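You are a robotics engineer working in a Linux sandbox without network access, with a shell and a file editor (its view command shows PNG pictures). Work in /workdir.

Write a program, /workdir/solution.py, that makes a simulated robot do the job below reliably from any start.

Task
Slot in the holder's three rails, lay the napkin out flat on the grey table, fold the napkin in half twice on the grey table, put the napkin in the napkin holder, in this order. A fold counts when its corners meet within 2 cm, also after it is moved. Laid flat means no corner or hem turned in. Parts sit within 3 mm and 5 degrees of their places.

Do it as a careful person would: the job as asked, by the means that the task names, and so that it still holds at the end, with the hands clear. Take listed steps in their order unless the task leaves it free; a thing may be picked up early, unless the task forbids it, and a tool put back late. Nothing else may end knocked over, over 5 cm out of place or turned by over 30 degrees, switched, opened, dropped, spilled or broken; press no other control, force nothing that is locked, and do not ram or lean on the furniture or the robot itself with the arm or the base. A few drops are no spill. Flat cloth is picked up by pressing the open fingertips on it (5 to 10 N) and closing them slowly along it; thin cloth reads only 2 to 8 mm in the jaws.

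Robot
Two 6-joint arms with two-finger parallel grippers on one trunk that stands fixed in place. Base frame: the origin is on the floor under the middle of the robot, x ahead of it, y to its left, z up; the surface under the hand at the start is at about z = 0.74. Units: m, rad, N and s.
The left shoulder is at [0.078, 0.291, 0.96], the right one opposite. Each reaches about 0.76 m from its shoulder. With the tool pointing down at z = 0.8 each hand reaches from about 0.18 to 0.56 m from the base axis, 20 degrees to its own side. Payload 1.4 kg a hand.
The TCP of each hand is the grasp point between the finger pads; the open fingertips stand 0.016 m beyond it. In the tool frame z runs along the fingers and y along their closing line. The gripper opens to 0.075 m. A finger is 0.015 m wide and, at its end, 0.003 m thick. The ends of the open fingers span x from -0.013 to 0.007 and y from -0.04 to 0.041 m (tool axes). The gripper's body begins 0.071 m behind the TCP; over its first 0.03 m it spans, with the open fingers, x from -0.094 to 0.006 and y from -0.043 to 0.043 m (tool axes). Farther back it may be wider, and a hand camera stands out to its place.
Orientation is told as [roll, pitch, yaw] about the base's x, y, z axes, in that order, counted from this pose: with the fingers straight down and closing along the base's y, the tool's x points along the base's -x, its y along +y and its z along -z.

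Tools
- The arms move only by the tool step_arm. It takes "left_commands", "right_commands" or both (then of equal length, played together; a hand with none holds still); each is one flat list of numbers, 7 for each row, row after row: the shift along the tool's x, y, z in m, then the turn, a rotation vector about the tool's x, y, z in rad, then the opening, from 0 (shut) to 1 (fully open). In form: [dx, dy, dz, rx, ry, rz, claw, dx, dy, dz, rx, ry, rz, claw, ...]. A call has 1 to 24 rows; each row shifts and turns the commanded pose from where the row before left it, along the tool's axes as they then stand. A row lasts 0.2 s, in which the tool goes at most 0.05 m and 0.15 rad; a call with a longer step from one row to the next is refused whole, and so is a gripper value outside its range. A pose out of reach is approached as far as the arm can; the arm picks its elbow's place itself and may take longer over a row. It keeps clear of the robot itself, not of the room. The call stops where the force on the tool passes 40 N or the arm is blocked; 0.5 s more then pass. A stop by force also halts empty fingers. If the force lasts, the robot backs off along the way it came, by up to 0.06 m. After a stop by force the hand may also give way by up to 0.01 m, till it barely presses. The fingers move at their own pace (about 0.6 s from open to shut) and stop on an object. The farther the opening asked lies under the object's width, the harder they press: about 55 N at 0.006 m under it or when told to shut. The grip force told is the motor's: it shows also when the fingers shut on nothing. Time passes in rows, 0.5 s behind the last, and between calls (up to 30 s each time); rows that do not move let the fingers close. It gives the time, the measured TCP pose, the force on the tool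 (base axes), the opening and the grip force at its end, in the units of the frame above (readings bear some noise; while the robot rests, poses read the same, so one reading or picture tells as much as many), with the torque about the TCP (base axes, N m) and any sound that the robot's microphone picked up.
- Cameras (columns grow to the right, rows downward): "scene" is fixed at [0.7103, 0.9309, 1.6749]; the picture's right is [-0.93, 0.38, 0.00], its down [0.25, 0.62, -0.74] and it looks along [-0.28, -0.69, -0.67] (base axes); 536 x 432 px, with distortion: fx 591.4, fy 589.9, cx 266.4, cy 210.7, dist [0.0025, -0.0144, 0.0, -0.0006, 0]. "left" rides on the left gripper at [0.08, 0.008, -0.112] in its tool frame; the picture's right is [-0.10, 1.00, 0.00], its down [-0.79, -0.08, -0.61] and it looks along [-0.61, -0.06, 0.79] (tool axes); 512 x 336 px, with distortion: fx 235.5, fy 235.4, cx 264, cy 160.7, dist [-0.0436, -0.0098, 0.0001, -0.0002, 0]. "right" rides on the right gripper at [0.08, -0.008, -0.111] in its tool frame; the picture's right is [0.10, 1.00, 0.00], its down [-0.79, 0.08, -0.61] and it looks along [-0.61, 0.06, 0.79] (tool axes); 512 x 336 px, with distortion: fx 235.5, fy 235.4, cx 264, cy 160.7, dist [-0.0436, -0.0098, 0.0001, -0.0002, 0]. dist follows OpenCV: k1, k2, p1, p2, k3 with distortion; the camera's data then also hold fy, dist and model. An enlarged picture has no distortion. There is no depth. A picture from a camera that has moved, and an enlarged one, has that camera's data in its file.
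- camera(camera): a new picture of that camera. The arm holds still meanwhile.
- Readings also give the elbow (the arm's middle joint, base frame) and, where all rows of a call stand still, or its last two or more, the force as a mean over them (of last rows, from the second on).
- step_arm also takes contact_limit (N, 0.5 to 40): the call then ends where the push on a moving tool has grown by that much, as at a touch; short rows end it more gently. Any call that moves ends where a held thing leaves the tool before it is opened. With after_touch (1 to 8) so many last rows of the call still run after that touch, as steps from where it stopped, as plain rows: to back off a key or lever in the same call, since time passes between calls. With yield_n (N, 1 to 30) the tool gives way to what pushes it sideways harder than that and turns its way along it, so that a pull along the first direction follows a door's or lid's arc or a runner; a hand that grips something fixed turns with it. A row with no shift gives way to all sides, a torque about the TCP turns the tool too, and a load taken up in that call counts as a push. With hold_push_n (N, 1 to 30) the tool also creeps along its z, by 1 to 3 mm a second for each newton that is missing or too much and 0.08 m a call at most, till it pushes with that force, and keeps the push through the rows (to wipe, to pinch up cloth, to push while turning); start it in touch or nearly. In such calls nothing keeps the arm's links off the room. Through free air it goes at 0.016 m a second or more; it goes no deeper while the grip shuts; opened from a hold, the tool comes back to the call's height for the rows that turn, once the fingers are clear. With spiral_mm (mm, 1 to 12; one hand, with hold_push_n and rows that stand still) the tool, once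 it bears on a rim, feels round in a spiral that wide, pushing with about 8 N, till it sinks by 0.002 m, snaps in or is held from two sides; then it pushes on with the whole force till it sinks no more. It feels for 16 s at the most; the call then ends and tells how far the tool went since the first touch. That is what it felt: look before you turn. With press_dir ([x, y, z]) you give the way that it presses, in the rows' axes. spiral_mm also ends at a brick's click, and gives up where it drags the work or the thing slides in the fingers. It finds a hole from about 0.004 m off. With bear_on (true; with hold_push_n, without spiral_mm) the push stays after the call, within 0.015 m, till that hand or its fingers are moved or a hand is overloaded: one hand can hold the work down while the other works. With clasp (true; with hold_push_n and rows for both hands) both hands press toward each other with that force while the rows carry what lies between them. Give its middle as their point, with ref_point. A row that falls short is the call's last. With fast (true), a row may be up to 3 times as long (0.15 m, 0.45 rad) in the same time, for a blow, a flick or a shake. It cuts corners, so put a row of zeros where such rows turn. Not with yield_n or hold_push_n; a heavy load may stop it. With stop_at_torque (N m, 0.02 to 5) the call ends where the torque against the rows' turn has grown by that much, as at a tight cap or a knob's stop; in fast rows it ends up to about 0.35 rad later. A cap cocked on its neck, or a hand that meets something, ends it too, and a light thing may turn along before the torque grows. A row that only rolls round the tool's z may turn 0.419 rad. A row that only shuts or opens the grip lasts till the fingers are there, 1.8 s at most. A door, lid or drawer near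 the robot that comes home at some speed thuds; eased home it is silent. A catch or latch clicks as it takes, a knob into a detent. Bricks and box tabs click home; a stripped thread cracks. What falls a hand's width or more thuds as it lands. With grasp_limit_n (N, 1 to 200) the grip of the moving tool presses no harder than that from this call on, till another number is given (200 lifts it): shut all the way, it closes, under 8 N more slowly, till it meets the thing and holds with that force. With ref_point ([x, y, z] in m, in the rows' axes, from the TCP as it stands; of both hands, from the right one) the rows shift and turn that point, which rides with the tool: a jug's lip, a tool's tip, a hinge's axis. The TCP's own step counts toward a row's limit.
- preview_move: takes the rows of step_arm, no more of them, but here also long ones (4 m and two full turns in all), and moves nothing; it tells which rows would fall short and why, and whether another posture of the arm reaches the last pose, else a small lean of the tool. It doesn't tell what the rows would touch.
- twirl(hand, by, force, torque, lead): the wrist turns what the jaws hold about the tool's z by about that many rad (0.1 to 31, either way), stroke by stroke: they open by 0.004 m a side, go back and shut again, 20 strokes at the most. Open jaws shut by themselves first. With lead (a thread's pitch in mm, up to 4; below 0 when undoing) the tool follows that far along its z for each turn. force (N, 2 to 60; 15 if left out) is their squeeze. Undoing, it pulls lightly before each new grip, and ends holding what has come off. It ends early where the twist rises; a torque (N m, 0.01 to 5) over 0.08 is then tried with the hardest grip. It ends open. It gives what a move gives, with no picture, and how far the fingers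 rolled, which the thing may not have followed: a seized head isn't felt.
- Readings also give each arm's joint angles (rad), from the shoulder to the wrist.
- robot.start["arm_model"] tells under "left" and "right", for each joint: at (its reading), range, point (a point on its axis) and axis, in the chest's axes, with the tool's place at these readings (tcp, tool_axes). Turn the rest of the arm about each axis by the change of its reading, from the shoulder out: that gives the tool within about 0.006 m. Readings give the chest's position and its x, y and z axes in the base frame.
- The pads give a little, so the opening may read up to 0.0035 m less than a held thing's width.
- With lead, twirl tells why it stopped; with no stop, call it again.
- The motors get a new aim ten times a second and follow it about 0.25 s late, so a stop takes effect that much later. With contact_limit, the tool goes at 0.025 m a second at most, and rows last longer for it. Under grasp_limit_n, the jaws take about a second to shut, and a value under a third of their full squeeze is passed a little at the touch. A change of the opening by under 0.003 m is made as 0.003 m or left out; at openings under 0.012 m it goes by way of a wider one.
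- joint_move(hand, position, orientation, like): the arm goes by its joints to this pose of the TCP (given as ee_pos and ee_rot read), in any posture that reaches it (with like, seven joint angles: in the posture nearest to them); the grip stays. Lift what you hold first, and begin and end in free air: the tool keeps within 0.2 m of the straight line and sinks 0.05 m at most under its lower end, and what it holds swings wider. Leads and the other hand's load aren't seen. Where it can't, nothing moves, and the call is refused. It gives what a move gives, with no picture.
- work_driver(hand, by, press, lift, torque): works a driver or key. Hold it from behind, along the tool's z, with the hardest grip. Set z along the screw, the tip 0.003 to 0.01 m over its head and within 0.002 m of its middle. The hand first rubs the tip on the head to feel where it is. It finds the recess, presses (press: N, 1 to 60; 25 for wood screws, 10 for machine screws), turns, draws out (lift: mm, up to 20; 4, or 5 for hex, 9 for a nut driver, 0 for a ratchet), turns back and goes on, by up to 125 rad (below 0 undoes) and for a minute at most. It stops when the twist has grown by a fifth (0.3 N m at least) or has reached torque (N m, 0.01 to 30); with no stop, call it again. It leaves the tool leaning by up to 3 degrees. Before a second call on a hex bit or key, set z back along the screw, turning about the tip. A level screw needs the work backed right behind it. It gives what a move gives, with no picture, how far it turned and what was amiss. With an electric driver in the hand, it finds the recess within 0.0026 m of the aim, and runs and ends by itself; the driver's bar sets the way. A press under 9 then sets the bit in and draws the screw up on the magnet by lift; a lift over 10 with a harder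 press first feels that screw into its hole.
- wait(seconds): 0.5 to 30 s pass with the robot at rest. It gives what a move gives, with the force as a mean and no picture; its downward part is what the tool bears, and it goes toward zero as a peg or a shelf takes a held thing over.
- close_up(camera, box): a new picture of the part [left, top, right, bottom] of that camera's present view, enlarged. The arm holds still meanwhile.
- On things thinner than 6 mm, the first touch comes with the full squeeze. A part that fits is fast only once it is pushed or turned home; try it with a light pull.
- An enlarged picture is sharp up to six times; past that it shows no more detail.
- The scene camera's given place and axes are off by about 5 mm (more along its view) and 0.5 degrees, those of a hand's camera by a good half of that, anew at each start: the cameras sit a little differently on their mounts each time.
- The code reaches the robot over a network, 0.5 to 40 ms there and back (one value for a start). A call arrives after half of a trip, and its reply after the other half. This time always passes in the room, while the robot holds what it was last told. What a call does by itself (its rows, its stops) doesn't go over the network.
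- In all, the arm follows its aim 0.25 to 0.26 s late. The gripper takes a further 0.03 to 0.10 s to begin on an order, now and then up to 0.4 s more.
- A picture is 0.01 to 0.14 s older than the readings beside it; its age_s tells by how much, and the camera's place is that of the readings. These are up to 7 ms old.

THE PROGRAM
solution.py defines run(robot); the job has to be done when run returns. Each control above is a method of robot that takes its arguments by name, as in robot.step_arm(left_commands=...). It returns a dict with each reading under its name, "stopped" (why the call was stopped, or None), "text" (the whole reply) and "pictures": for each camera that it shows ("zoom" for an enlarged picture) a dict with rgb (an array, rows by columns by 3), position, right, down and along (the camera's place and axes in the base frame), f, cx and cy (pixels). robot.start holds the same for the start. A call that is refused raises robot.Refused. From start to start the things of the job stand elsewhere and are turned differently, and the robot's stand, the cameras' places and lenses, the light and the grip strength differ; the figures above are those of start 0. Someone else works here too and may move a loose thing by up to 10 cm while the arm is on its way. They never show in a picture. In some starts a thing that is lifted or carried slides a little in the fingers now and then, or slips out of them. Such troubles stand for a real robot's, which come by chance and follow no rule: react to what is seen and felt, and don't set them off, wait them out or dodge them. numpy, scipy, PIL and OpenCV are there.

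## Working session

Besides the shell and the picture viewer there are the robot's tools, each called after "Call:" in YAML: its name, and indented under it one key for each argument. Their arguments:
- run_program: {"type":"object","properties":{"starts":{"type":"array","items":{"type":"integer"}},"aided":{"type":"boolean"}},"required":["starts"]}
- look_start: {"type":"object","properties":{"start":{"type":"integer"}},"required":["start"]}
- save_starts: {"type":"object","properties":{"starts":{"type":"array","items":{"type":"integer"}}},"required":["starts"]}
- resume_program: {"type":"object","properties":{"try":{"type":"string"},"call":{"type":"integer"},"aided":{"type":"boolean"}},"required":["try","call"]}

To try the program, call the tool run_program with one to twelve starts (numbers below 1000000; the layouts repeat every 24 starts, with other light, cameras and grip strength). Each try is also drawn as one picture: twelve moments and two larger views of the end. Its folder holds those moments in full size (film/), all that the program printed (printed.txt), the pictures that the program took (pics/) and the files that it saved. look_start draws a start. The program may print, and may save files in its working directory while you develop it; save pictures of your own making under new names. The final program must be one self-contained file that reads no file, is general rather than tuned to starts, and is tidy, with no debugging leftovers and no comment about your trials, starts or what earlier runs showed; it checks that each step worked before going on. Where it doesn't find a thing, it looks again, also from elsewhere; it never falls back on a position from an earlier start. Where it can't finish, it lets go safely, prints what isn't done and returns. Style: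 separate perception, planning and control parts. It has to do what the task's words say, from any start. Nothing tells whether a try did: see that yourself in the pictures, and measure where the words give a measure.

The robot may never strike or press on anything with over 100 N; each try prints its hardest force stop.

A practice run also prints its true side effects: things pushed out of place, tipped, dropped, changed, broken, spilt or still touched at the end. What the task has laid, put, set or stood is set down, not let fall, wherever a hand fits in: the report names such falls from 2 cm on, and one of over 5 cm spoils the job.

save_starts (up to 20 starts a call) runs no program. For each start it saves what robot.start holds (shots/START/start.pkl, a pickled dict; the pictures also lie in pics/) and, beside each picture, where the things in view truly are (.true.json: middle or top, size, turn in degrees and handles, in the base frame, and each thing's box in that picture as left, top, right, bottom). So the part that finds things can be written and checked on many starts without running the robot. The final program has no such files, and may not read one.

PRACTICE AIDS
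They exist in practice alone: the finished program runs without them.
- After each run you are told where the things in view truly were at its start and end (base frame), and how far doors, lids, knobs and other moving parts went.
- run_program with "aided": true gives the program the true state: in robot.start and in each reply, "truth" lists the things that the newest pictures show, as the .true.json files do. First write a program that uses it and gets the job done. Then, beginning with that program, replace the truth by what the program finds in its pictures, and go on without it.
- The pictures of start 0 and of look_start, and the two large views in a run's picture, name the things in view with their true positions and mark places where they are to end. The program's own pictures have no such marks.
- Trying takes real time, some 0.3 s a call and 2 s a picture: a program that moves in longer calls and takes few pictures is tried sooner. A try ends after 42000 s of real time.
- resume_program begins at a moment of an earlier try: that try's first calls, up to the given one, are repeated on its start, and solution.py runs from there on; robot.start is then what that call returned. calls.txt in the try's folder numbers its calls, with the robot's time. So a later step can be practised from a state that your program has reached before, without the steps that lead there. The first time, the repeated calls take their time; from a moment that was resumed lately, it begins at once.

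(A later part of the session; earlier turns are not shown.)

```bash
cd /workdir && cat parts/p70* parts/p76* parts/p46* parts/p26*
```

```text
# =============================================================================
# The job: looking round
# =============================================================================

class Bench:
    """The robot at the table: gets about, looks, and keeps track of the holder."""

    TRAVEL_Z = TABLE_Z + 0.11

    def __init__(self, robot):
        self.rig = Rig(robot)
        self.arms = list(self.rig.arms.values())
        self.calibration = None
        self.slotted = []

    @property
    def holder(self):
        return self.calibration.holder

    @property
    def keep_out(self):
        """The part of the table's plan beyond the holder, where other pink things stand."""
        return TABLE_CHART.points(TABLE_Z)[..., 1] > self.holder.p[1] + BASE_HALF

    def travel(self, goals, opening=None, settle=0.0):
        """Takes the arms to these poses, rising clear of the table first. An arm that gets stuck draws off and tries again."""
        for _ in range(3):
            rise = {arm: Way(arm.goal.shifted((self.TRAVEL_Z - arm.tip[2]) * UP)) for arm in goals
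                    if arm.tip[2] < self.TRAVEL_Z - 0.03}
            joints = {arm: arm.chain.solve(rise[arm].pose, arm.goal_q)[0] if arm in rise else arm.goal_q for arm in self.arms}
            idle = [arm for arm in self.arms if arm.tip[2] > self.TRAVEL_Z - 0.03 and arm.opening > 0]
            swings = [{arm: Way(pose, opening if arm in goals else None, swing=True) for arm, pose in stage.items()}
                      for stage in plan_route(joints, goals, idle)]
            done = self.rig.move(*([rise] if rise else []), *swings, speed=0.04, free=False)
            if done or all(arm.pose.gap(pose)[0] < 0.03 and arm.pose.gap(pose)[1] < 0.2 for arm, pose in goals.items()):
                break
            log('  STUCK')  #DEV
            for arm in goals:
                room = at_height([0.36, 0.25 * arm.side], max(arm.tip[2], self.TRAVEL_Z))
                self.rig.go(arm, arm.goal.shifted(0.06 * unit(room - arm.tip)), free=False)
        for arm in goals:
            self.rig.renew(arm)
        if settle:
            self.rig.settle(list(goals), settle)

    def rest(self, arms, place=rest_pose):
        away = {arm: pose for arm, pose in zip(arms, map(place, arms)) if norm(pose.p - arm.pose.p) > 0.03}
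        if away:
            self.travel(away)

    def sight_holder(self, arm, view, anew=False):
        """Measures the holder in a hand's picture; anew, it may have been moved. Gives its pose in that picture, or None."""
        guess, score = spot_holder(view, self.holder)
        if score < 0.1:
            return None
        seen, agree, spread = fit_holder(view, guess, np.r_[[0.02] * 3, [0.08] * 3],
                                         rails=[guess @ place for place in self.slotted], pearls=PEARLS if anew else ())
        log(f'  holder {arm.name} score {score:.2f} agree {agree}', len(DEBUG.get('pearls', ())))  #DEV
        if agree < (50 if anew else 90):
            return None
        if anew:
            self.calibration.forget_holder(seen)
        self.calibration.add_holder(arm, view, seen, spread)
        return seen

    def look_at_holder(self, arm, yaw=0.0):
        """Finds the holder again. Gives a picture of the whole of it, and its pose in that picture."""
        for turn in yaw + np.array([0.0, 0.0, 0.3, -0.3, 0.6]):
            pose = view_pose(arm, self.holder.p - 0.04 * direction(turn), turn, 0.36, 0.55)
            if pose is not None:
                self.travel({arm: pose}, JAW_TRAVEL)
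                view, before = self.rig.look(arm.name), self.holder
                seen = self.sight_holder(arm, view, anew=True)
                if seen is not None and norm(self.holder.p - before.p) < 0.025:
                    return view, seen
        raise Halt("the holder was lost from sight")

    def find_holder(self):
        """Finds the holder, and learns from pictures of it where the hands truly are."""
        DEV['tag'] = 'cal'  #DEV
        self.rest(self.arms)
        holder, score = max((spot_holder(self.rig.look(camera)) for camera in ("scene",) + HANDS), key=lambda s: s[1])
        if score < 0.15:
            raise Halt("the holder was not found")
        self.calibration = Calibration(self.arms, holder)
        for arm in (self.rig.right, self.rig.left):
            views = []
            for turn, height in ((0.0, 0.36), (1.3, 0.34), (0.7, 0.25), (-0.7, 0.25), (-1.4, 0.34)):
                pose = view_pose(arm, self.holder.p, heading(outward(arm, self.holder.p)) + turn * arm.side, height)
                if pose is not None:
                    self.travel({arm: pose})
                    views.append(self.rig.look(arm.name))
                    self.sight_holder(arm, views[-1])
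            self.calibration.add_fingertips(arm, views)
            if arm is self.rig.right:
                self.rest([arm])
        log('CAL', (self.calibration.state * 1000).round(0))  #DEV
        self.place_scene_camera()

    def clear_view(self, points):
        """Takes the arms out of the scene camera's view of these points."""
        self.rest(self.arms, lambda arm: out_of_sight(arm, self.rig.scene.pose.p, points))

    def place_scene_camera(self):
        """Learns from the holder where the scene camera truly is."""
        self.clear_view(self.holder @ box_corners(np.zeros(3), (BASE_HALF, BASE_HALF, 0.0)))
        view = self.rig.look("scene")
        guess, score = spot_holder(view, self.holder)
        seen, agree, _ = fit_holder(view, guess, np.r_[[0.02] * 3, [0.009] * 3], reaches=(4, 3, 2))
        log(f'SCENE score {score:.2f} agree {agree}', (seen.error_to(self.holder) * 1000).round())  #DEV
        if agree > 80 and norm(seen.p - self.holder.p) < 0.05:
            self.rig.scene_error = self.holder @ seen.inverse()

    def sight_of(self, view, z):
        """What a picture shows of cloth at this height, clear of the holder's posts and rails."""
        rail = np.vstack([box_corners(np.zeros(3), RAIL_HALF * [part, 1, 1]) for part in (0.2, 0.6, 1.0)])
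        view.mark_hulls(self.holder, POSTS + [place @ rail for place in self.slotted], 0.0)
        return Sight(view, z)

    def sheet_in(self, view, place, half):
        """The napkin as a sheet of about these half sizes that is turned most like this place, or None."""
        layers = np.prod(SPREAD / half)
        sheet = measure_sheet(self.sight_of(view, place.p[2] + 0.002 * layers), half, place.yaw, self.keep_out)
        napkin_truth(f'check{layers:.0f}'); fold_truth(f'GAPS{layers:.0f}')  #DEV
        if sheet: f = sheet.faults; log('SHEET', (sheet.frame.p[:2] * 1000).round(), round(sheet.frame.yaw, 2), (sheet.half * 2000).round(), 'rim', np.sort(f[np.isfinite(f)] * 1000)[::-1][:5].round(), 'unseen', np.isnan(f).sum(), 'place', (place.p[:2] * 1000).round(), round(place.yaw, 2))  #DEV
        return sheet

    def look_over(self, arm, sheet, yaw, z):
        """The sheet, which stands so high, as this arm's camera sees it from above. None if it is not there."""
        pose = view_pose(arm, sheet.frame.p - (sheet.half[1] - 0.08) * direction(yaw), yaw, 0.3, 0.25)
        if pose is None:
            return sheet
        self.travel({arm: pose}, JAW_TRAVEL)
        DEV['tag'] = 'over'  #DEV
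        seen = sheet.measured(self.sight_of(self.rig.look(arm.name), z))
        if seen: log('  over', arm.name, ((sheet.frame.inverse() @ seen.frame).p * 1000).round(1), round(seen.frame.yaw - sheet.frame.yaw, 3), (seen.half * 2000).round(), (seen.faults[:4] * 1000).round())  #DEV
        return seen if seen is not None and norm(seen.frame.p - sheet.frame.p) < 0.04 else None

    def see_sheet(self, place, half):
        """The napkin about this place on the table as a sheet, or None. A hand looks at a corner that the scene camera can't see."""
        self.clear_view(Sheet(place, half + 0.02).rim)
        DEV['tag'] = 'z-check'  #DEV
        sheet = self.sheet_in(self.rig.zoom(place.p, half[0] + 0.085), place, half)
        if sheet is not None and sheet.has_size(half) and len(sheet.ragged(half)) == 0:
            hidden = sheet.rim[np.isnan(sheet.faults) & Sheet.CORNERS] - sheet.frame.p
            for arm in [arm for arm in self.arms if (arm.side * hidden[:, 1] > 0).any()]:
                seen = self.look_over(arm, sheet, -0.7 * arm.side, TABLE_Z + 0.003)
                sheet.faults = np.where(np.isnan(sheet.faults), (seen or sheet).faults, sheet.faults)
        return sheet

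    def check_sheet(self, place, half):
        """The napkin as a sheet of these half sizes, if it lies neatly about this place on the table; else None."""
        sheet = self.see_sheet(place, half)
        if sheet and 'judge' in DEV: return Sheet(sheet.frame, half)  #DEV
        return Sheet(sheet.frame, half) if sheet is not None and sheet.is_neat(half) else None

    def find_napkin(self, near):
        """Surveys the table round this place, then the holder, and then the table's far end."""
        for place in (near, self.holder.p - [0.05, 0.08, 0.0], near - [0.0, 0.25, 0.0]):
            napkin = self.survey(place)
            if napkin is not None and napkin.found:
                return napkin
        raise Halt("the napkin was not found")

    def survey(self, near):
        """Looks at the napkin from both sides, and again where part of it was not seen."""
        rig, sights, napkin = self.rig, [], None
        goals = {arm: view_pose(arm, near + [0.0, 0.1 * arm.side, 0.0], -arm.side * np.pi / 2, 0.36, 0.5)
                 for arm in self.arms}
        for _ in range(5):
            goals = {arm: pose for arm, pose in goals.items() if pose is not None}
            if not goals:
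                break
            self.travel(goals, JAW_TRAVEL)
            sights += [Sight(rig.look(arm.name)) for arm in goals]
            napkin = Napkin(sights, self.keep_out)
            if not napkin.found or len(napkin.unseen) < 40:
                break
            gap = napkin.unseen[np.linalg.norm(napkin.unseen - napkin.unseen.mean(axis=0), axis=1).argmin()]
            arm = rig.left if gap[1] > 0.05 else rig.right
            self.rest([rig.other(arm)])
            goals = {arm: view_pose(arm, gap, heading(outward(arm, gap)), 0.35)}
        return napkin


# =============================================================================
# The job: the rails
# =============================================================================

class RailFitter:
    """Takes the rails from the table with the left hand and slots them into the holder."""

    ON_TABLE = np.array([0.015, 0.01, 0.002, 0.005, 0.005, 0.05])
    IN_HAND = np.array([0.008, 0.002, 0.001, 0.003, 0.005, 0.005])
    HOLDER_NEAR = np.array([0.008, 0.008, 0.002, 0.008, 0.008, 0.015])
    PITCH = 0.14

    def __init__(self, bench):
        self.bench, self.rig, self.arm = bench, bench.rig, bench.rig.left
        self.views, self.others = [], []

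    def fit_all(self):
        for _ in range(14):
            empty = self.inspect()
            if not empty:
                return
            rail, half = self.find_loose()
            self.others = [other for other in self.others if not same_rail(rail, other)]
            if half is LYING_HALF:
                self.stand_up(rail)
            elif self.pick(rail, RAIL_GRIP, RAIL_HALF):
                if self.on_holder(rail):
                    self.set_down(self.arm)
                else:
                    self.insert(empty[0])
        raise Halt("the rails are not all slotted in")

    def on_holder(self, rail):
        return np.abs(self.bench.holder.inverse() @ rail.p)[:2].max() < BASE_HALF + 0.008

    def inspect(self):
        """Looks at the holder. Gives the slots that hold no rail."""
        DEV['tag'] = 'inspect'  #DEV
        sights, votes = [], np.zeros(len(SLOTS), int)
        for yaw in (-1.45, 0.0, -0.75):
            if len(sights) < 2 or 1 in votes:
                sights.append(self.bench.look_at_holder(self.arm, yaw))
                votes += [is_seated(sights[-1][0], sights[-1][1] @ slot.place) for slot in SLOTS]
        self.views = [view for view, _ in sights]
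        self.bench.slotted = [slot.place for slot, count in zip(SLOTS, votes) if count >= 2]
        log('INSPECT', *[(np.array([rail_offsets(view, seen @ slot.place) for slot in SLOTS]) * 1000).round(1).tolist() for view, seen in sights], 'seated', len(self.bench.slotted), 'TRUE', rails_truth())  #DEV
        return [slot for slot in SLOTS if slot.place not in self.bench.slotted]

    def rails_in(self, view, half, on_holder):
        """Scores and poses of the rails that show on the holder or on the table, other than those that are slotted in."""
        holder = self.bench.holder
        floor = TABLE_Z + on_holder * (BASE_TOP + 0.005 * (half is RAIL_HALF))
        return [(score, rail) for score, rail in spot_rails(view, holder.p - [0.1, 0.0, 0.0], floor, half)
                if self.on_holder(rail) == on_holder
                and not any(hidden_by(holder @ place, RAIL_HALF + 0.012, view.pose.p, rail.p[None] + half * UP)[0]
                            for place in self.bench.slotted)
                and (half is LYING_HALF or fit_rail(view, rail, self.ON_TABLE) is not None)]

    def find_loose(self):
        """The rail to take next, and its half sizes as it stands or lies. Those that are astray come first."""
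        bench, arm = self.bench, self.arm
        strays, doubted = [rail for view in self.views for _, rail in self.rails_in(view, RAIL_HALF, True)], []
        for shift in ((-0.2, 0.06, 0.0), (-0.2, -0.1, 0.0), (-0.1, -0.22, 0.0), (0.02, -0.1, 0.0), (-0.12, 0.18, 0.0)):
            DEV['tag'] = 'rails'  #DEV
            pose = view_pose(arm, bench.holder.p + shift, -np.pi / 2, 0.33, 0.45)
            if pose is None:
                continue
            bench.travel({arm: pose}, JAW_TRAVEL)
            self.views.append(self.rig.look(arm.name))
            self.others = [rail for _, rail in self.rails_in(self.views[-1], RAIL_HALF, False)]
            log('RAILS', [(r.p[:2].round(3).tolist(), round(np.degrees(r.yaw))) for r in self.others], 'strays', len(strays))  #DEV
            lying = []
            if len(self.others) + len(bench.slotted) < len(SLOTS):
                lying = sorted((sighting for view in self.views for on_holder in (True, False)
                                for sighting in self.rails_in(view, LYING_HALF, on_holder)), key=lambda sighting: -sighting[0])
                log('LYING', [(r.p[:2].round(3).tolist(), round(np.degrees(r.yaw)), round(float(s), 2)) for s, r in lying])  #DEV
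            for rail in strays + [rail for _, rail in lying[:4]] + sorted(self.others, key=lambda rail: -rail.p[0]):
                if not any(same_rail(rail, other) for other in doubted):
                    found = self.examine(rail)
                    if found is not None:
                        return found
                    doubted.append(rail)
        raise Halt("a rail was not found")
< truncated lines 271-386 >
...    log('  STATE', slot.name, height, (rail.p * 1000).round(1), np.degrees(rotvec(rail.R)).round(1), rig.reply['left_wrist_force'], arm.width)  #DEV
            return abs(rail.p[1]) + RAIL_HALF[0] * abs(rail.yaw) > 0.009 or rail.p[2] > height

        above = way(roll, self.PITCH, -0.003, 0.0, 0.036, -0.003)
        yaws = [tool_yaw(pose) for pose in (arm.goal, above[arm].pose)]
        if np.ptp(yaws) > 2:
            rig.go(arm, carry_pose((arm.tip + above[arm].pose @ FINGERTIP) / 2 + 0.01 * UP, np.mean(yaws)), speed=0.03)
        rig.move(above, speed=0.03)
        for height in (0.018, 0.016):
            DEV['tag'] = 'over'  #DEV
            if arm.width < 0.007:
                log('  LOST', arm.width)  #DEV
                return
            seen = self.sight(slot, hold)
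            hold, holder, sighted = seen[0] or hold, seen[1] or holder, np.logical_or(sighted, [part is not None for part in seen])
            rig.move(way(roll, self.PITCH, -0.006, 0.0, height, -0.003), speed=0.012, settle=0.0013)
        if all(sighted):
            rig.move(way(roll, self.PITCH, -0.006, 0.0, 0.010, -0.003),
                     way(roll, self.PITCH, 0.001, 0.0, 0.001, -0.003, push=(1, 0, 0)),
                     way(roll, self.PITCH, 0.002, 0.001, -0.004, -0.005, push=(1.5, 0, -1)),
                     way(roll, self.PITCH, 0.003, 0.008, -0.006, -0.014, push=(2, 2, -1)), speed=0.004, free=False)
            rig.move(way(roll, -0.005, 0.004, 0.007, -0.006, -0.011, push=(2, 0.5, -1)), speed=0.004, free=False)
            rig.move(way(roll, -0.015, 0.002, 0.008, -0.007, 0.007, push=(0.5, 1.5, -2)), speed=0.003, free=False)
            DEV['tag'] = 'wedged'  #DEV
            seen = self.sight(slot, hold)
            hold, holder = seen[0] or hold, seen[1] or holder
            upright = slot.reached(arm, holder, hold, 0.04 * side, -0.01)
            if not astray(0.024):
                if upright:
                    rig.move(way(0.02 * side, -0.01, 0.001, 0.008, -0.008, 0.002, push=(0, 1, -3)),
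                             way(0.02 * side, 0.0, 0.0, 0.006, -0.0195, push=(0, 0, -4)), speed=0.005, free=False)
                if not upright or not astray(0.011):
                    self.release(arm, nudge=None if upright else -side * (holder @ slot.place).R[:, 1])
                    bench.slotted.append(slot.place)
                    return
        arm.stay()
        rig.go(arm, arm.goal.shifted(0.05 * UP), speed=0.012)
        self.set_down(arm)


# =============================================================================
# Planning: taking rails and slotting them in
# =============================================================================

SEATED_Z = BASE_TOP + RAIL_HEIGHT / 2
RAIL_GRIP = tip_pose([0.063, 0.0, 0.0], np.diag([1.0, -1.0, -1.0]))
LYING_GRIPS = [tip_pose([-0.02, 0.0, -0.003], rot([0.0, lean, 0.0]) @ RAIL_GRIP.R) for lean in (0.0, 0.25, 0.5)]


class Slot:
    """A rail's place in the holder. The hand holds the rail near its +x end and likes to tip its top toward side * y."""

    def __init__(self, name, point, yaw, side):
        self.name, self.place, self.side = name, flat_pose([*point, SEATED_Z], yaw), side
        self.pearl = self.place @ [POST_AT, 0.0, PEARL_Z - SEATED_Z]

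    def rail_at(self, roll, pitch, along, across, height, sweep=0.0):
        """A tilted rail, in the holder's axes. Its lowest corner lies so far from the slot's end, middle and mouth.

        sweep swings its other end across by that much more."""
        side = np.sign(roll)
        axes = rot(-side * sweep / RAIL_LENGTH * UP) @ rot([0.0, pitch, 0.0]) @ rot([-roll, 0.0, 0.0])
        corner = np.array([RAIL_HALF[0] + along, side * across, CHEEK_TOP - SEATED_Z + height])
        return self.place @ Pose(corner - axes @ (RAIL_HALF * [1, side, -1]), axes)

    def reached(self, arm, holder, hold, roll, height):
        pose = holder @ self.rail_at(roll, 0.0, 0.0, 0.0, height) @ hold
        return arm.chain.reaches(pose.shifted(0.004 * outward(arm, pose.p)))

    def entry_roll(self, arm, holder, hold):
        """How far, and to which side, the rail is tipped so that it finds the slot's mouth and the arm reaches."""
        rolls = [side * roll for roll in np.arange(0.2, 0.56, 0.02) for side in (self.side, -self.side)]
        return next((roll for roll in rolls if self.reached(arm, holder, hold, roll, 0.035)), 0.45 * self.side)


SLOTS = (Slot("far", (POST_AT, 0.0), np.pi / 2, 1), Slot("left", (0.0, POST_AT), np.pi, -1),
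         Slot("right", (0.0, -POST_AT), np.pi, 1))


def end_for_end(rail):
    return rail.turned(np.pi * rail.R[:, 2])


def can_work_at(arm, pose, margin=0.013):
    solved = [arm.chain.solve(backed_off(pose, back)) for back in (0.0, 0.04)]
    return all(reached and min(arm.chain.off_stand(q), arm.told.off_stand(q)) > margin for q, reached in solved)


def rolled(grip, roll):
    return grip.turned([roll, 0.0, 0.0], grip @ FINGERTIP)


def grip_roll(arm, rail, grip):
    """How far the hand has to lean round the rail to take it with this grip. None if it is out of reach."""
    rolls = [side * roll for roll in (0.0, 0.1, 0.2, 0.3, 0.38, 0.46, 0.54, 0.62) for side in (1, -1)]
    options = [(roll, 0.013) for roll in rolls[1:]] + [(roll, 0.003) for roll in rolls[-2:]]
    return next((roll for roll, margin in options if can_work_at(arm, rail @ rolled(grip, roll), margin)), None)


def rail_grasp(arm, rail, grip):
    """The rail's pose with +x on the side that the camera is to be on. None if it is out of reach."""
    options = []
    for turned in (rail, end_for_end(rail)):
        roll = grip_roll(arm, turned, grip)
        if roll is not None:
            options.append((4 * abs(roll) + 0.3 * abs(arm.chain.solve(turned @ rolled(grip, roll))[0][5]), turned))
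    return min(options, key=lambda option: option[0])[1] if options else None


def shows_bare(views, points):
    """Whether each of these points shows in some view, and none as napkin or gold."""
    seen = np.zeros(len(points), bool)
    for view in views:
        pixels = view.project(points)
        shown = view.shows(pixels, 2) & (view.sample(view.hidden, pixels) == 0)
        if (view.sample(np.maximum(view.purple, view.gold), pixels)[shown] > 0.2).any():
            return False
        seen |= shown
    return seen.mean() > 0.97


def bare_place(views, holder, others, arms):
    """A rail's pose on a bare patch of the table, off the other rails, where these arms can work. None if there is none."""
    patch = Chart((-0.115, -0.026), (0.115, 0.026), 0.004).points(0.0).reshape(-1, 3)
    points = Chart((max(holder.p[0] - 0.26, 0.26), -0.15), (0.46, 0.3), 0.015).points(TABLE_Z + RAIL_HALF[2]).reshape(-1, 3)
    for point in sorted(points, key=lambda point: norm(point[:2] - [0.32, 0.04])):
        for yaw in (-np.pi / 2, np.pi / 2, np.pi):
            place = flat_pose(point, yaw)
            spread = place @ patch
            if (np.abs(holder.inverse() @ spread)[:, :2].max(axis=1).min() > BASE_HALF and spread[:, 0].min() > holder.p[0] - 0.29
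                    and not any((np.abs(other.inverse() @ spread)[:, :2] < [0.11, 0.012]).all(axis=1).any() for other in others)
                    and shows_bare(views, spread)
                    and can_work_at(arms[0], place @ RAIL_GRIP) and all(rail_grasp(arm, place, RAIL_GRIP) for arm in arms[1:])):
                return place
    return None


def same_rail(one, two):
    """Whether two sightings, perhaps from afar and aslant, may be of one rail."""
    offset = one.inverse() @ two
    return abs(offset.p[0]) < 0.08 and abs(offset.p[1]) < 0.03 and abs(wrap(offset.yaw, np.pi)) < 0.25


# =============================================================================
# Perception: the rails
# =============================================================================

def standing_score(layers, cell):
    """How well each point of a plan is the middle of a rail's gold top that runs along the rows."""
    brass, gold, seen = (cv2.blur(layer, (3, 1)) for layer in layers)
    length, aside = round(RAIL_LENGTH / cell), round(0.01 / cell)
    ridge = np.clip((brass - np.maximum(np.roll(brass, aside, axis=1), np.roll(brass, -aside, axis=1))) / 0.25, 0, 1)
    ridge = np.where(seen > 0.99, ridge, 0.4).astype(np.float32)
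    beyond = cv2.blur(ridge, (1, 7))
    score = cv2.blur(ridge, (1, length)) - 0.1 * sum(np.roll(beyond, side * (length // 2 + 6), axis=0) for side in (-1, 1))
    return score * (cv2.blur(gold * seen, (1, length)) > 0.1)


def lying_score(layers, cell):
    """The same for a rail on its side: a bright band of stones with a gold cap at each end."""
    brass, gold, seen = layers
    length, cap, aside = round(0.18 / cell), round(0.098 / cell), round(0.017 / cell)
    light, gold, seen = cv2.blur(brass - gold, (3, 1)), cv2.blur(gold, (aside - 1, 1)), cv2.blur(seen, (2 * aside + 1, 1)) > 0.99
    ridge = cv2.erode(light, np.ones((1, 5), np.uint8)) - np.maximum(np.roll(light, aside, axis=1), np.roll(light, -aside, axis=1))
    stones = np.where(seen, np.clip(ridge / 0.05, 0, 1) * (gold < 0.2), 0.4).astype(np.float32)
    caps = np.where(seen, np.clip(gold / 0.4, 0, 1), 0.3)
    return 0.5 * cv2.blur(stones, (1, length)) + 0.25 * (np.roll(caps, cap, axis=0) + np.roll(caps, -cap, axis=0))


def spot_rails(view, middle, floor, half, reach=0.35):
    """Scores and rough poses of the rails that stand (or, with LYING_HALF, lie) on a floor near a point, best first."""
    chart = Chart(middle - reach, middle + reach, 0.002)
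    points = chart.points(floor + 2 * half[2])
    pixels = view.project(points)
    ahead = (points - view.pose.p) @ view.pose.R[:, 2] > 0.6 * np.linalg.norm(points - view.pose.p, axis=-1)
    known = ahead & view.shows(pixels, 2) & (view.sample(view.hidden, pixels) == 0)
    layers = np.dstack([view.sample(view.brass, pixels), view.sample(view.gold, pixels), known])
    peaks = []
    for degrees in np.arange(0, 180, 1.5):
        turn = cv2.getRotationMatrix2D(tuple((np.array(chart.shape[::-1]) - 1) / 2), degrees, 1.0)
        turned = cv2.split(cv2.blur(cv2.warpAffine(layers, turn, chart.shape[::-1]), (1, 5)))
        score = (standing_score if half is RAIL_HALF else lying_score)(turned, chart.cell)
        back = cv2.invertAffineTransform(turn)
        for row, column in np.argwhere((score > 0.55) & (score == cv2.dilate(score, np.ones((31, 7), np.uint8)))):
            centre = chart.point((back @ [column, row, 1.0])[::-1], floor + half[2])
            peaks.append((score[row, column], flat_pose(centre, heading(back[::-1, 1]))))
    rails = []
    for score, rail in sorted(peaks, key=lambda peak: -peak[0]):
        if not any((np.abs(other.inverse() @ rail.p)[:2] < [0.2, 1.8 * half[1]]).all() for _, other in rails):
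            rails.append((score, rail))
    return rails


def find_rail_ends(view, rail, half, reach):
    """How far the rail lies along its length from this pose, by those of its ends that show. None if neither does."""
    shifts = np.arange(-reach, reach, 0.0003)
    eye, found = (rail.inverse() @ view.pose.p)[0], []
    for end in (-1, 1):
        rise, shown = np.zeros(len(shifts)), np.ones(len(shifts), bool)
        for level in ((1, -1) if end * eye > half[0] + 0.012 else (1,)):
            edge = np.linspace(half * [end, -0.5, level], half * [end, 0.5, level], 5) + shifts[:, None, None] * [1, 0, 0]
            pixels = view.project(rail @ edge)
            inward = view.project(rail @ (edge - [end * 1e-3, 0, 0])) - pixels
            inward /= np.linalg.norm(inward, axis=-1, keepdims=True)
            rise += np.max([sum(sign * view.sample(image, pixels + sign * step * inward).mean(axis=1)
                                for sign in (1, -1) for step in (1.0, 2.0, 3.0)) / 3
                            for image in (view.gold, 0.4 * view.brass)], axis=0)
            shown &= (view.shows(pixels, 4) & (view.sample(view.hidden, pixels) == 0)).all(axis=1)
        best = (rise * shown).argmax()
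        if rise[best] > 0.14 and 2 < best < len(shifts) - 3 and shown[best - 3:best + 4].all():
            found.append((rise[best], shifts[best]))
    if len(found) == 2 and abs(found[0][1] - found[1][1]) < 0.008:
        return (found[0][1] + found[1][1]) / 2
    return max(found)[1] if found else None


def find_rail_edges(view, rail, half, reach):
    """Points on the long edges of a rail's top, the pixels found for them, their normals, which show and which count."""
    model = np.vstack([np.linspace(half * [-0.97, 0.92 * side, 1], half * [0.97, 0.92 * side, 1], 70) for side in (-1, 1)])
    toward = -np.sign(model) * [0, 1, 0] @ rail.R.T
    gold, brass = (find_steps(view, image, rail @ model, rail.R[:, 0], toward, reach, 0.1) for image in (view.gold, view.brass))
    pixels = view.project(rail @ model)
    shown = view.shows(pixels, 4) & (view.sample(view.hidden, pixels) == 0)
    return model, np.where(gold[2][:, None], gold[0], brass[0]), gold[1], shown, shown & (gold[2] | brass[2])


def fit_rail(view, guess, slack, half=RAIL_HALF, reaches=(8, 4, 2)):
    """Refines a rail's pose on the edges of its top and on its ends. slack is in the rail's axes. None if it isn't there."""
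    local, rail = view.placed(guess.inverse() @ view.pose), Pose()
    for reach in reaches:
        model, found, normal, shown, good = find_rail_edges(local, rail, half, reach)
        if good.sum() < 10:
            return None
        start = Pose([rail.p[0], 0.0, 0.0])
        rail, errors, _ = fit_edges(local, rail, model[good], found[good], normal[good], start, np.r_[1e-5, slack[1:]],
                                    start @ model[shown].mean(axis=0), max(0.25 * reach, 0.7))
        shift = find_rail_ends(local, rail, half, 2 * slack[0]) if slack[0] else 0.0
        if shift is None:
            return None
        rail = rail.shifted(shift * rail.R[:, 0])
    DEBUG['rail'] = (found[good], errors, (np.abs(errors) < 1.8).sum() / shown.sum())  #DEV
    return guess @ rail if (np.abs(errors) < 1.8).sum() > 0.55 * shown.sum() else None


def rail_offsets(view, rail):
    """How far aside each half of what is in view of a rail shows from this pose. nan for a half that doesn't show there."""
    model, found, normal, shown, good = find_rail_edges(view, rail, RAIL_HALF, 3)
    aside = (rail.inverse() @ view.on_level(found, (rail @ model)[0, 2]) - model)[:, 1].reshape(2, -1)
    both = good.reshape(2, -1).all(axis=0) & (np.abs(aside[0] - aside[1]) < 0.004)
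    return np.array([np.median(aside[:, half[both[half]]].mean(axis=0)) if both[half].sum() > 0.3 * len(half) else np.nan
                     for half in np.array_split(np.flatnonzero(shown.reshape(2, -1).all(axis=0)), 2)])


def is_seated(view, place):
    """Whether a rail shows at this place. The more aslant the view, the more an error in height shows as one aside."""
    eye = place.inverse() @ view.pose.p
    return bool((np.abs(rail_offsets(view, place)) < 0.0025 + 0.004 * abs(eye[1]) / eye[2]).all())
```

```bash
cd /workdir && ls runs | tail -30 && cat ed.py && grep -v "^ *$" runs/112_start159/log.txt | cut -c1-220 | head -120
```

```text
110_start127
111_start144
111_start145
111_start146
111_start147
111_start148
111_start149
111_start150
111_start151
111_start152
111_start153
111_start154
111_start155
112_start154
112_start156
112_start157
112_start158
112_start159
112_start160
112_start161
112_start162
112_start163
112_start164
112_start165
112_start166
113_start147
113_start154
113_start160
113_start163
113_start164
import glob
def sub(p,a,b,n=1):
    p=glob.glob(f'/workdir/parts/{p}*.py')[0] if not p.endswith('.py') else p
    s=open(p).read(); assert s.count(a)>=1,(p,a); assert n==0 or s.count(a)==n,(p,a,s.count(a)); open(p,'w').write(s.replace(a,b))
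def cut(p,a,b,new=''):
    """replace from marker a up to (not including) marker b (None = end of file)"""
    p=glob.glob(f'/workdir/parts/{p}*.py')[0] if not p.endswith('.py') else p
    s=open(p).read(); i=s.index(a); j=len(s) if b is None else s.index(b,i+1); open(p,'w').write(s[:i]+new+s[j:])
    t=2.5 real=2 l n=9 tip=[289.  421.9 940.3] miss=[ 1.  -1.9 -0.3] rot=[-0.6  0.4 -0.5] lag=[ -6. -17.   6.  -7.   8. -22.] F=[4.4, 0.8, 1.2] w=0.0749 gf=0.1 
    t=2.5 real=2 r n=9 tip=[ 288.6 -421.3  941. ] miss=[ 1.4  1.3 -1. ] rot=[0.6 0.2 0.4] lag=[ -8. -17.   9. -13.   7. -23.] F=[5.0, -1.3, 1.2] w=0.0749 gf=0.0 
  pic 0 scene cal
  pic 1 left cal
  pic 2 right cal
  cal chi 0.0 err [0. 0. 0.]
  cal chi 0.0 err [0. 0. 0.]
    t=6.8 real=6 r n=16 tip=[414.9  62.2 986.5] miss=[ 1.4 -2.2 -1.9] rot=[ 0.1  0.2 -0.2] lag=[ 3.  9. 15. -3. 10. 16.] F=[-6.7, -7.7, -3.8] w=0.0749 gf=0.0 
  RESYNC right [ 2.  0.  2. -7.  2. -2.] 7.5 
    t=8.2 real=7 r n=1 tip=[415.7  58.1 979.6] miss=[0.6 2.  5.1] rot=[ 0.6 -0.7 -0.2] lag=[ -7. -32.   7. -18. -11. -13.] F=[7.5, 8.5, 4.1] w=0.0749 gf=0.0 
  pic 3 right cal
  holder right score 0.25 agree 238 0
  cal chi 5.4 err [-22.8  21.2  -2.2  39.3 -67.8 -23.8]
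    t=11.4 real=9 r n=12 tip=[475.6  99.1 916.7] miss=[0.3 2.8 1.3] rot=[ 0.3 -0.2 -0. ] lag=[ -7.  27.  -0. -14. -16.  22.] F=[-0.3, 0.4, 2.2] w=0.0749 gf=0.0 
  pic 4 right cal
  holder right score 0.45 agree 195 0
  cal chi 4.6 err [ -1.1  -5.  -10.2   9.4 -16.9  -5. ]
    t=13.5 real=11 r n=7 tip=[476.   99.4 906.3] miss=[ 0.4 -1.3 -1.5] rot=[-0.1  0.2  0. ] lag=[  7.  20.  -8.  12.  12. -21.] F=[-6.4, -8.0, -1.6] w=0.0749 gf=0.1 
  pic 5 right cal
  holder right score 0.42 agree 206 0
  cal chi 7.2 err [10.4 -8.9 -8.3 20.6  4.7  3.4]
    t=16.6 real=14 r n=11 tip=[477.   89.7 898.6] miss=[ 2.5 -0.3  3.9] rot=[ 0.3 -0.5 -0.2] lag=[  7. -28.   5. -15.  17. -18.] F=[4.5, 5.6, 0.7] w=0.0749 gf=0.1 
  pic 6 right cal
  holder right score 0.39 agree 171 0
  cal chi 2.8 err [ 5.7 -6.2 -4.6 20.2  3.7 14.3]
    t=18.7 real=16 r n=7 tip=[487.9  79.2 944.9] miss=[-0.8 -2.5 -6. ] rot=[-0.8  0.6  0.1] lag=[  8. -21.  -6.  18.  15. -23.] F=[7.4, 6.7, 2.5] w=0.0749 gf=0.0 
  pic 7 right cal
  holder right score 0.45 agree 171 0
  cal chi 1.3 err [ 3.4 -2.5 -2.7  7.6  2.3  7.9]
  cal chi 1.8 err [ 2960.6 -1215.1   381.3 -1258.2]
    t=23.0 real=18 r n=18 tip=[ 290.  -419.9  941.2] miss=[-0.  -0.1 -1.2] rot=[-0.   0.   0.1] lag=[-10. -27.  19.   8. -15.  17.] F=[3.9, -1.8, 2.5] w=0.0749 gf=0.0 
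    t=25.6 real=20 l n=10 tip=[487.3 164.7 957.7] miss=[ 1.   1.8 -1.5] rot=[-0.1  0.4  0.4] lag=[  4.  32. -27.  22.  11.  19.] F=[-8.9, 4.1, -3.6] w=0.0749 gf=0.0 
  pic 8 left cal
  holder left score 0.47 agree 209 0
  cal chi 2.8 err [ 4.6 -4.8  0.7 34.3 35.1 34.6]
    t=28.6 real=22 l n=12 tip=[541.6 151.3 897.8] miss=[-5.2  1.8 -2.9] rot=[0.3 1.2 0.6] lag=[-11.  11.  14. -13. -14.  27.] F=[-11.1, 1.2, -2.0] w=0.0749 gf=0.0 
  RESYNC left [-2.  2.  0.  0.  0. -7.] 29.4 
    t=30.1 real=23 l n=1 tip=[532.5 154.4 887.7] miss=[ 3.9 -1.3  7.3] rot=[-0.4 -1.3 -0.2] lag=[ 10. -31.  -6.  15.  13.  14.] F=[10.4, -1.0, 1.1] w=0.0749 gf=0.1 
  pic 9 left cal
  holder left score 0.44 agree 169 0
  cal chi 3.5 err [12.5 -5.8  2.7 23.4 36.3  7.5]
    t=32.2 real=25 l n=7 tip=[538.4 157.5 871.1] miss=[-2.4 -0.7 -2.2] rot=[-0.2  0.4 -0.2] lag=[ 11.   5.  25. -14.   5. -20.] F=[-6.2, 1.2, -0.1] w=0.0749 gf=0.0 
  RESYNC left [ 2.  1. -2.  0.  0.  5.] 33.0 
    t=33.7 real=26 l n=1 tip=[534.3 157.4 861.4] miss=[ 1.6 -0.7  7.5] rot=[-0.1 -0.9  0. ] lag=[ -9. -41.  11. -14. -13.  11.] F=[9.6, -3.6, 0.5] w=0.0749 gf=0.1 
  pic 10 left cal
  holder left score 0.41 agree 148 0
  cal chi 5.6 err [ 1.5 -3.   2.4 12.8 20.1 11.4]
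    t=37.0 real=28 l n=13 tip=[524.4 157.4 861.7] miss=[ 1.1 -0.5  5.6] rot=[-0.3 -0.4 -0.3] lag=[ 10. -33.   4.  -8.  12. -24.] F=[8.4, -4.1, 0.0] w=0.0749 gf=0.1 
  pic 11 left cal
  holder left score 0.39 agree 150 0
  cal chi 2.1 err [ 3.5 -0.   0.6  4.6 -1.4  2.2]
    t=39.0 real=30 l n=7 tip=[518.3 181.1 918.3] miss=[ 0.8 -1.9  3.4] rot=[-0.3 -0.5 -0.4] lag=[ -7. -34.  14.  11.  13. -23.] F=[9.5, -4.1, 2.2] w=0.0749 gf=0.0 
  pic 12 left cal
  holder left score 0.39 agree 141 0
  cal chi 0.5 err [2.  0.1 1.1 3.5 9.1 3. ]
  cal chi 6.0 err [4529.3 2590.1 3928.  1390.3]
CAL [542. 161.  47. -10.  27. -28.  44.  22.  14.   0.  -2.  -0.  -3.  -0.   0.  16.  -8.  10. -60.  14. -13.   2.  -1.  -0.  -0.  -5.  -0.]
    t=42.7 real=33 l n=15 tip=[289.  420.1 939.1] miss=[ 1.  -0.1  0.9] rot=[0.  0.1 0.2] lag=[ -8. -23.   7. -11. -13.  23.] F=[4.1, 1.9, 1.4] w=0.0749 gf=0.2 
  pic 13 scene cal
SCENE score 0.61 agree 284 [11.  0. -5.  0. -6. 49.]
    t=46.1 real=36 l n=14 tip=[525.9 255.7 932. ] miss=[-1.6  0.  -1.3] rot=[0.1 0.6 0. ] lag=[ 11.  27. -20.  24. -13. -17.] F=[-10.3, 1.0, -3.0] w=0.0749 gf=0.1 
  pic 14 left inspect
  holder left score 0.61 agree 203 2
  cal chi 1.5 err [ 1.2  2.   0.9 -6.5  3.9 -0. ]
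    t=50.0 real=40 l n=16 tip=[411.7 159.2 989.3] miss=[-0.3  0.3  1.4] rot=[ 0.1 -0.1  0.7] lag=[ 10. -29.  13. -12.  19.  30.] F=[7.0, -2.1, 3.3] w=0.0749 gf=0.0 
  pic 15 left inspect
  holder left score 0.64 agree 263 3
  cal chi 1.0 err [ 2.4 -2.2 -0.3  6.1  6.8  0. ]
INSPECT [[nan, nan], [nan, nan], [nan, nan]] [[nan, nan], [nan, nan], [nan, nan]] seated 0 TRUE [[-246, 58, 12, 0], [-203, -10, 12, 0], [-148, 89, 12, 0]]
    t=54.9 real=48 l n=15 tip=[332.3 272.6 953.6] miss=[-0.8  0.1 -1.2] rot=[ 0.   0.4 -0.4] lag=[-10. -24.  16. -14. -16. -25.] F=[5.2, -2.0, 2.4] w=0.0749 gf=0.1 
  pic 16 left rails
RAILS [([0.34, 0.149], -84), ([0.291, 0.216], -92), ([0.391, 0.245], -87)] strays 0
    t=56.7 real=52 l n=3 tip=[385.  259.5 923.4] miss=[-0.7  1.6  2.9] rot=[0.1 0.  0. ] lag=[  7.  15. -19.  -5.  17.  15.] F=[-4.8, 2.6, -1.9] w=0.0749 gf=0.0 
  pic 17 left examine
  EXAMINE [0.391 0.245] [([0.385, 0.245], -87, 0.87, '')]
    t=60.4 real=59 l n=4 tip=[377.5 307.7 829.6] miss=[4.2 0.3 2.4] rot=[ 0.1 -0.9 -0.1] lag=[-11.  15.  10. -23.  18. -20.] F=[0.3, -1.8, 2.0] w=0.0275 gf=0.0 
  pic 18 left aim
  aim [22.2 -4.3  0.7] -0.5 roll 0.0
    t=61.8 real=60 l n=4 tip=[381.9 331.1 774.4] miss=[ 3.4 -0.8  2.6] rot=[-0.2 -0.6  0. ] lag=[-10.  15.   9. -16.  12. -17.] F=[0.7, -1.2, 1.5] w=0.0275 gf=0.0 
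    t=62.5 real=61 l n=1 tip=[386.3 330.6 775.2] miss=[-1.  -0.2  1.8] rot=[-0.   0.3  0.2] lag=[-10. -25. -15.  -4. -13. -13.] F=[0.8, -0.9, -2.9] w=0.0275 gf=0.1 
    t=63.2 real=61 l n=1 tip=[386.4 330.2 777. ] miss=[-1.1  0.1 -0. ] rot=[ 0.1  0.2 -0. ] lag=[-10. -25. -14.  14. -11.  15.] F=[-0.2, -1.1, -2.4] w=0.0275 gf=0.0 
  pic 19 left aim
  aim [-7.5 -1.6  1.5] 0.8 roll 0.0
    t=64.4 real=62 l n=3 tip=[383.7 322.2 750.4] miss=[2.7 0.7 1.6] rot=[ 0.1 -0.4  0.1] lag=[  9.  18.   9. -15.  -9.  19.] F=[-0.1, 1.0, 2.0] w=0.0275 gf=0.0 
    t=65.1 real=63 l n=1 tip=[386.2 322.2 751.1] miss=[0.2 0.7 0.9] rot=[ 0.1  0.1 -0.2] lag=[  9. -22. -13. -10.  14.  13.] F=[-0.5, 1.5, -2.2] w=0.0275 gf=0.1 
    t=66.3 real=64 l n=2 tip=[389.3 322.4 752.3] miss=[-3.   0.5 -0.3] rot=[ 0.   0.6 -0.2] lag=[  9. -22.  -7.  -8.  12.  13.] F=[1.0, 0.5, 0.2] w=0.0112 gf=56.8 
    t=67.8 real=66 l n=5 tip=[384.3 322.6 811.5] miss=[2.  0.2 2.5] rot=[-0.  -0.1 -0.2] lag=[  9. -28. -24.  22.  12.  13.] F=[0.3, 1.2, -3.6] w=0.0112 gf=56.9 
    t=70.6 real=69 l n=11 tip=[651.4 232.9 823.5] miss=[-0.1 -1.3 -1.1] rot=[ 0.3  0.1 -0.1] lag=[ 14.  28. -24.  20.  -9.  19.] F=[-11.8, 2.7, -1.7] w=0.0112 gf=56.7 
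  pic 20 left over
  hold not seen w 0.0112 holder far agree 60 [ 5.1 -4.5 -1.3 -6.1 -3.2  2.6]
    truth: rail [115.  -3.  92.] yaw -89.0 tilt 20 [0.805, 0.859] believed [113.4   5.1  92.2] 90.7 holder [0.54  0.155] 0
    t=71.8 real=70 l n=3 tip=[652.6 225.3 800. ] miss=[ 3.5 -0.5  3.1] rot=[ 0.1 -0.8  0.1] lag=[ 11.  21. -23. -21. -10.  20.] F=[-10.9, 1.9, 0.0] w=0.0112 gf=57.4 
    t=72.5 real=71 l n=1 tip=[658.2 224.7 803.4] miss=[-2.   0.1 -0.3] rot=[ 0.4  0.5 -0.4] lag=[ 11.  23. -29.  -6.  15.  12.] F=[-4.0, 1.5, 0.5] w=0.0112 gf=56.5 
    t=73.4 real=72 l n=1 tip=[657.8 224.4 803. ] miss=[-1.7  0.3  0.1] rot=[ 0.   0.5 -0.1] lag=[  9.  26. -31.  26.  13. -17.] F=[-3.8, 0.8, 1.0] w=0.0109 gf=56.4 
    t=74.1 real=73 l n=1 tip=[654.9 223.7 801.5] miss=[1.2 1.1 1.6] rot=[-0.1 -0.2  0.2] lag=[  7.  27. -29.  24. -13. -15.] F=[-7.4, 1.2, 0.4] w=0.0109 gf=56.5 
  pic 21 left over
  hold not seen w 0.0109 holder far agree 49 [ 5.  -5.5 -1.3 -3.  -1.3  6.4]
    truth: rail [118. -11.  70.] yaw -89.0 tilt 20 [0.784, 0.837] believed [116.5  -2.7  71.1] 90.5 holder [0.54  0.155] 0
    t=74.9 real=74 l n=1 tip=[653.8 223.8 800.2] miss=[2.2 0.2 0.8] rot=[ 0.  -0.4  0.3] lag=[ 10.  25. -23.  11.  16.  13.] F=[-8.6, 2.2, 0.3] w=0.0109 gf=56.5 
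    t=75.6 real=75 l n=1 tip=[656.7 224.4 801.3] miss=[-0.7 -0.5 -0.3] rot=[-0.   0.3 -0.3] lag=[ 10.  29. -31.  -2.  13.  11.] F=[-1.6, 0.9, 1.0] w=0.0109 gf=56.6 
    t=77.4 real=77 l n=6 tip=[655.  225.6 845.6] miss=[ 1.6 -1.2  5.7] rot=[-0.2 -0.5 -0.5] lag=[ 10. -27. -33.  24.   9.   1.] F=[4.0, -0.1, -2.1] w=0.0109 gf=57.3 
SET DOWN [0.3673 0.     0.752 ] 3.141592653589793
    t=81.8 real=81 l n=18 tip=[302.3   1.3 817.6] miss=[ 1.9 -1.3  4.4] rot=[-0.4 -0.2  0.4] lag=[  8. -33.   5.  -8.  14.  22.] F=[4.9, -4.7, -0.8] w=0.0109 gf=56.9 
    t=84.1 real=83 l n=9 tip=[301.8   2.8 751.6] miss=[ 2.4 -2.8 -3.6] rot=[-0.7  0.3 -0.3] lag=[  6.  46.   6. -30.  10.   8.] F=[0.0, 2.0, 7.2] w=0.0109 gf=57.4 
    t=85.4 real=84 l n=4 tip=[297.6   7.5 743.1] miss=[ 4.2 -4.7  8.5] rot=[-0.8 -0.6 -0.4] lag=[10.  6. -2. -3. 13. 11.] F=[-0.6, 0.3, 0.3] w=0.0211 gf=0.0 
    t=86.9 real=85 l n=5 tip=[300.9   2.9 820. ] miss=[ 0.6 -0.9  1.5] rot=[-0.2 -0.  -0.3] lag=[ 10. -28. -18.  16.  13.  13.] F=[0.3, 0.8, -2.4] w=0.0211 gf=0.0 
    t=91.2 real=88 l n=18 tip=[519.6 260.1 931.5] miss=[ 0.4 -1.3 -0.8] rot=[ 0.  -0.1 -0.2] lag=[ -7.  18.  -6.   6. -15. -19.] F=[-6.2, -0.6, -0.7] w=0.0749 gf=0.0 
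  pic 22 left inspect
  holder left score 0.64 agree 205 3
  cal chi 0.5 err [ 0.7  0.2  1.1 -0.8  2.2 -0. ]
    t=94.9 real=90 l n=15 tip=[411.2 161.8 989.5] miss=[-0.3 -1.4  1.2] rot=[ 0.  -0.1  0.4] lag=[ 14. -26.   8. -11.  17.  28.] F=[7.7, -1.7, 2.6] w=0.0749 gf=0.0 
  pic 23 left inspect
  holder left score 0.66 agree 259 3
  cal chi 1.0 err [ 0.7 -1.3 -1.7  3.6  1.9  0. ]
INSPECT [[nan, nan], [nan, nan], [nan, nan]] [[nan, nan], [nan, nan], [nan, nan]] seated 0 TRUE [[-246, 58, 12, 0], [-203, -10, 12, 0], [-162, -151, 12, 0]]
    t=99.5 real=95 l n=15 tip=[329.3 273.6 954.2] miss=[ 0.9 -0.6 -1.7] rot=[ 0.1  0.6 -0.6] lag=[ -8. -13.   8. -12. -14. -26.] F=[3.9, -1.0, 1.8] w=0.0749 gf=0.0 
  pic 24 left rails
RAILS [([0.337, 0.151], -82), ([0.289, 0.214], -92), ([0.382, 0.01], -178)] strays 0
    t=104.3 real=99 l n=18 tip=[365.7   5.4 926.7] miss=[ 0.2 -1.  -0.4] rot=[-0.2 -0.3  0.3] lag=[11. 15. -4.  3. 16. 25.] F=[-6.2, 7.3, -3.1] w=0.0749 gf=0.1 
  pic 25 left examine
```

```bash
cd /workdir && sed -n '/def examine/,/def astray/p' parts/p76*
```

```text
    def examine(self, rail):
        """Looks down along a rail that was spotted. Gives its pose and half sizes, or None if there is none to take."""
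        arm = self.arm
        DEV['tag'] = 'examine'  #DEV
        yaws = sorted((wrap(rail.yaw), wrap(rail.yaw + np.pi)), key=lambda yaw: abs(yaw + 0.3))
        poses = (view_pose(arm, np.maximum(rail.p, [NEAREST_X + 0.01, -1, 0]), yaw, 0.3, 0.35) for yaw in yaws)
        pose = next((pose for pose in poses if pose is not None), None)
        if pose is None:
            return None
        self.bench.travel({arm: pose}, JAW_TRAVEL)
        self.views.append(self.rig.look(arm.name))
        found = [(score, seen, half) for half in (RAIL_HALF, LYING_HALF) for on_holder in (True, False)
                 for score, seen in self.rails_in(self.views[-1], half, on_holder) if same_rail(rail, seen) and score > 0.62]
        log('  EXAMINE', rail.p[:2].round(3), [(r.p[:2].round(3).tolist(), round(np.degrees(r.yaw)), round(float(s), 2), 'lying' * (h is LYING_HALF)) for s, r, h in found])  #DEV
        return max(found, key=lambda sighting: sighting[0] - 10 * abs(rail.inverse() @ sighting[1].p)[1])[1:] if found else None

    def grasp(self, arm, rail, grip, half, slack=ON_TABLE):
        """Hovers over the rail, aims by sight if it stands, and shuts the jaws on it. Tells whether they hold it."""
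        rig, roll = self.rig, grip_roll(arm, rail, grip) or 0.0
        self.bench.travel({arm: backed_off(rail @ rolled(grip, roll), 0.08)}, 3 * half[1] + 0.01)
        for back in (0.025, 0.0):
            DEV['tag'] = 'aim'  #DEV
            if half is RAIL_HALF:
                seen = fit_rail(rig.look(arm.name), rail, slack, half, (14, 6, 3))
                if seen is None: log('  aim: none', DEBUG.get('rail', [0] * 3)[2])  #DEV
                if seen is None and back > 0:
                    return False
                local = rail.inverse() @ (seen or rail)
                rail = rail @ flat_pose(at_height(local.p, 0.0), local.yaw)
                roll = grip_roll(arm, rail, grip) or roll
                log('  aim', (local.p * 1000).round(1), f'{np.degrees(local.yaw):.1f}', 'roll', roll)  #DEV
            rig.go(arm, backed_off(rail @ rolled(grip, roll), back), speed=0.02, settle=0.002)
        if norm(rail @ grip @ FINGERTIP - arm.tip) > 0.008:
            log('  SHORT', rail @ grip @ FINGERTIP - arm.tip)  #DEV
            rig.go(arm, backed_off(arm.pose, 0.05), speed=0.02)
            return False
        rig.move({arm: Way(opening=0.0)}, {arm: Way()})
        return arm.width > 1.2 * half[1]

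    def pick(self, rail, grip, half):
        """Takes the rail and lifts it over the holder's posts. Tells whether the hand holds it."""
        arm = self.arm
        rail = rail_grasp(arm, rail, grip)
        if rail is None or not self.grasp(arm, rail, grip, half):
            return False
        self.rig.move({arm: Way(arm.goal.shifted(0.015 * UP))}, {arm: Way(arm.goal.shifted(0.062 * UP))}, speed=0.02)
        if arm.width < 1.2 * half[1]: log('  LOST', arm.width)  #DEV
        return arm.width > 1.2 * half[1]

    def set_down(self, arm):
        """Stands the rail that the arm holds on a bare patch of the table."""
        rig = self.rig
        place = bare_place(self.views, self.bench.holder, self.others, [arm, self.arm])
        if place is None:
            raise Halt("there is no room to stand a rail on the table")
        log('SET DOWN', place.p, place.yaw)  #DEV
        self.bench.travel({arm: backed_off(place @ RAIL_GRIP, 0.07)})
        rig.move({arm: Way(backed_off(place @ RAIL_GRIP, 0.02))}, {arm: Way(backed_off(place @ RAIL_GRIP, -0.004), push=-2 * UP)},
                 speed=0.01, free=False)
        self.release(arm)

    def release(self, arm, opening=0.021, nudge=None):
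        """Opens the jaws and draws them off. On the way, a fingertip tips a leaning rail upright along nudge."""
        arm.stay()
        self.rig.move({arm: Way(opening=opening)}, {arm: Way()}, speed=0.008, free=False)
        if nudge is not None:
            raised = backed_off(arm.goal, 0.008)
            pushed = raised.turned(0.08 * np.cross(nudge, UP), raised @ FINGERTIP).shifted(0.011 * nudge)
            self.rig.move({arm: Way(raised)}, {arm: Way(pushed)}, {arm: Way()}, speed=0.004, free=False)
        self.rig.move({arm: Way(backed_off(arm.goal, 0.02))}, {arm: Way(backed_off(arm.goal, 0.07))}, speed=0.02)

    def stand_up(self, rail):
        """Takes a rail that lies on its side, and hands it to the right hand, which stands it upright."""
        giver, taker = self.arm, self.rig.right
        grip = next((grip for grip in LYING_GRIPS if rail_grasp(giver, rail, grip)), None)
        if grip is None or not self.pick(rail, grip, LYING_HALF):
            return
        offer = tip_pose([0.42, 0.03, TABLE_Z + 0.09], tool_axes(0.0, (0.0, -np.pi / 4)))
        self.bench.travel({giver: offer @ LYING_GRIPS[0].inverse() @ grip}, settle=0.002)
        held = giver.pose @ grip.inverse()
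        held = held.turned(-np.sign(held.R[2, 1]) * np.pi / 2 * held.R[:, 0])
        if giver.width > 0.015 and self.grasp(taker, held, RAIL_GRIP, RAIL_HALF, self.ON_TABLE * [0, 1, 1, 1, 1, 1]):
            self.release(giver, 0.04)
            self.bench.rest([giver])
            self.set_down(taker)
        elif giver.width > 0.015:
            self.bench.rest([taker])
            self.set_down(giver)
        self.bench.rest([taker])

    def sight(self, slot, hold):
        """From close over the slot: the tool's pose in the held rail's axes, and the holder's pose. None for one not seen."""
        bench, arm = self.bench, self.arm
        view = self.rig.look(arm.name)
        rail = fit_rail(view, arm.pose @ Pose([hold.p[0], *RAIL_GRIP.p[1:]], RAIL_GRIP.R).inverse(), self.IN_HAND)
        rails = [rail or arm.pose @ hold.inverse()] + [bench.holder @ place for place in bench.slotted]
        seen, agree, _ = fit_holder(view, bench.holder, self.HOLDER_NEAR, (7, 4, 2), rails, [slot.pearl])
        log('  hold', 'not seen' if rail is None else (((rail.inverse() @ arm.pose).p - RAIL_GRIP.p) * 1000).round(1), f'w {arm.width} holder', slot.name, f'agree {agree}', (bench.holder.error_to(seen) * 1000).round(1)); rail_truth(rails[0], seen)  #DEV
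        return rail and rail.inverse() @ arm.pose, seen if agree >= 20 else None

    def insert(self, slot):
        """Tips the held rail into the slot's mouth, one end after the other, and lets it slide down.

        Where that goes wrong, it stands the rail on the table again."""
        bench, rig, arm = self.bench, self.rig, self.arm
        hold, holder, sighted = RAIL_GRIP, bench.holder, [False, False]
        roll = slot.entry_roll(arm, holder, hold)
        side = np.sign(roll)

        def way(*where, push=(0.0, 0.0, 0.0)):
            return {arm: Way(holder @ slot.rail_at(*where) @ hold, push=(holder @ slot.place).R @ (np.array(push) * [1, side, 1]))}

        def astray(height):
```

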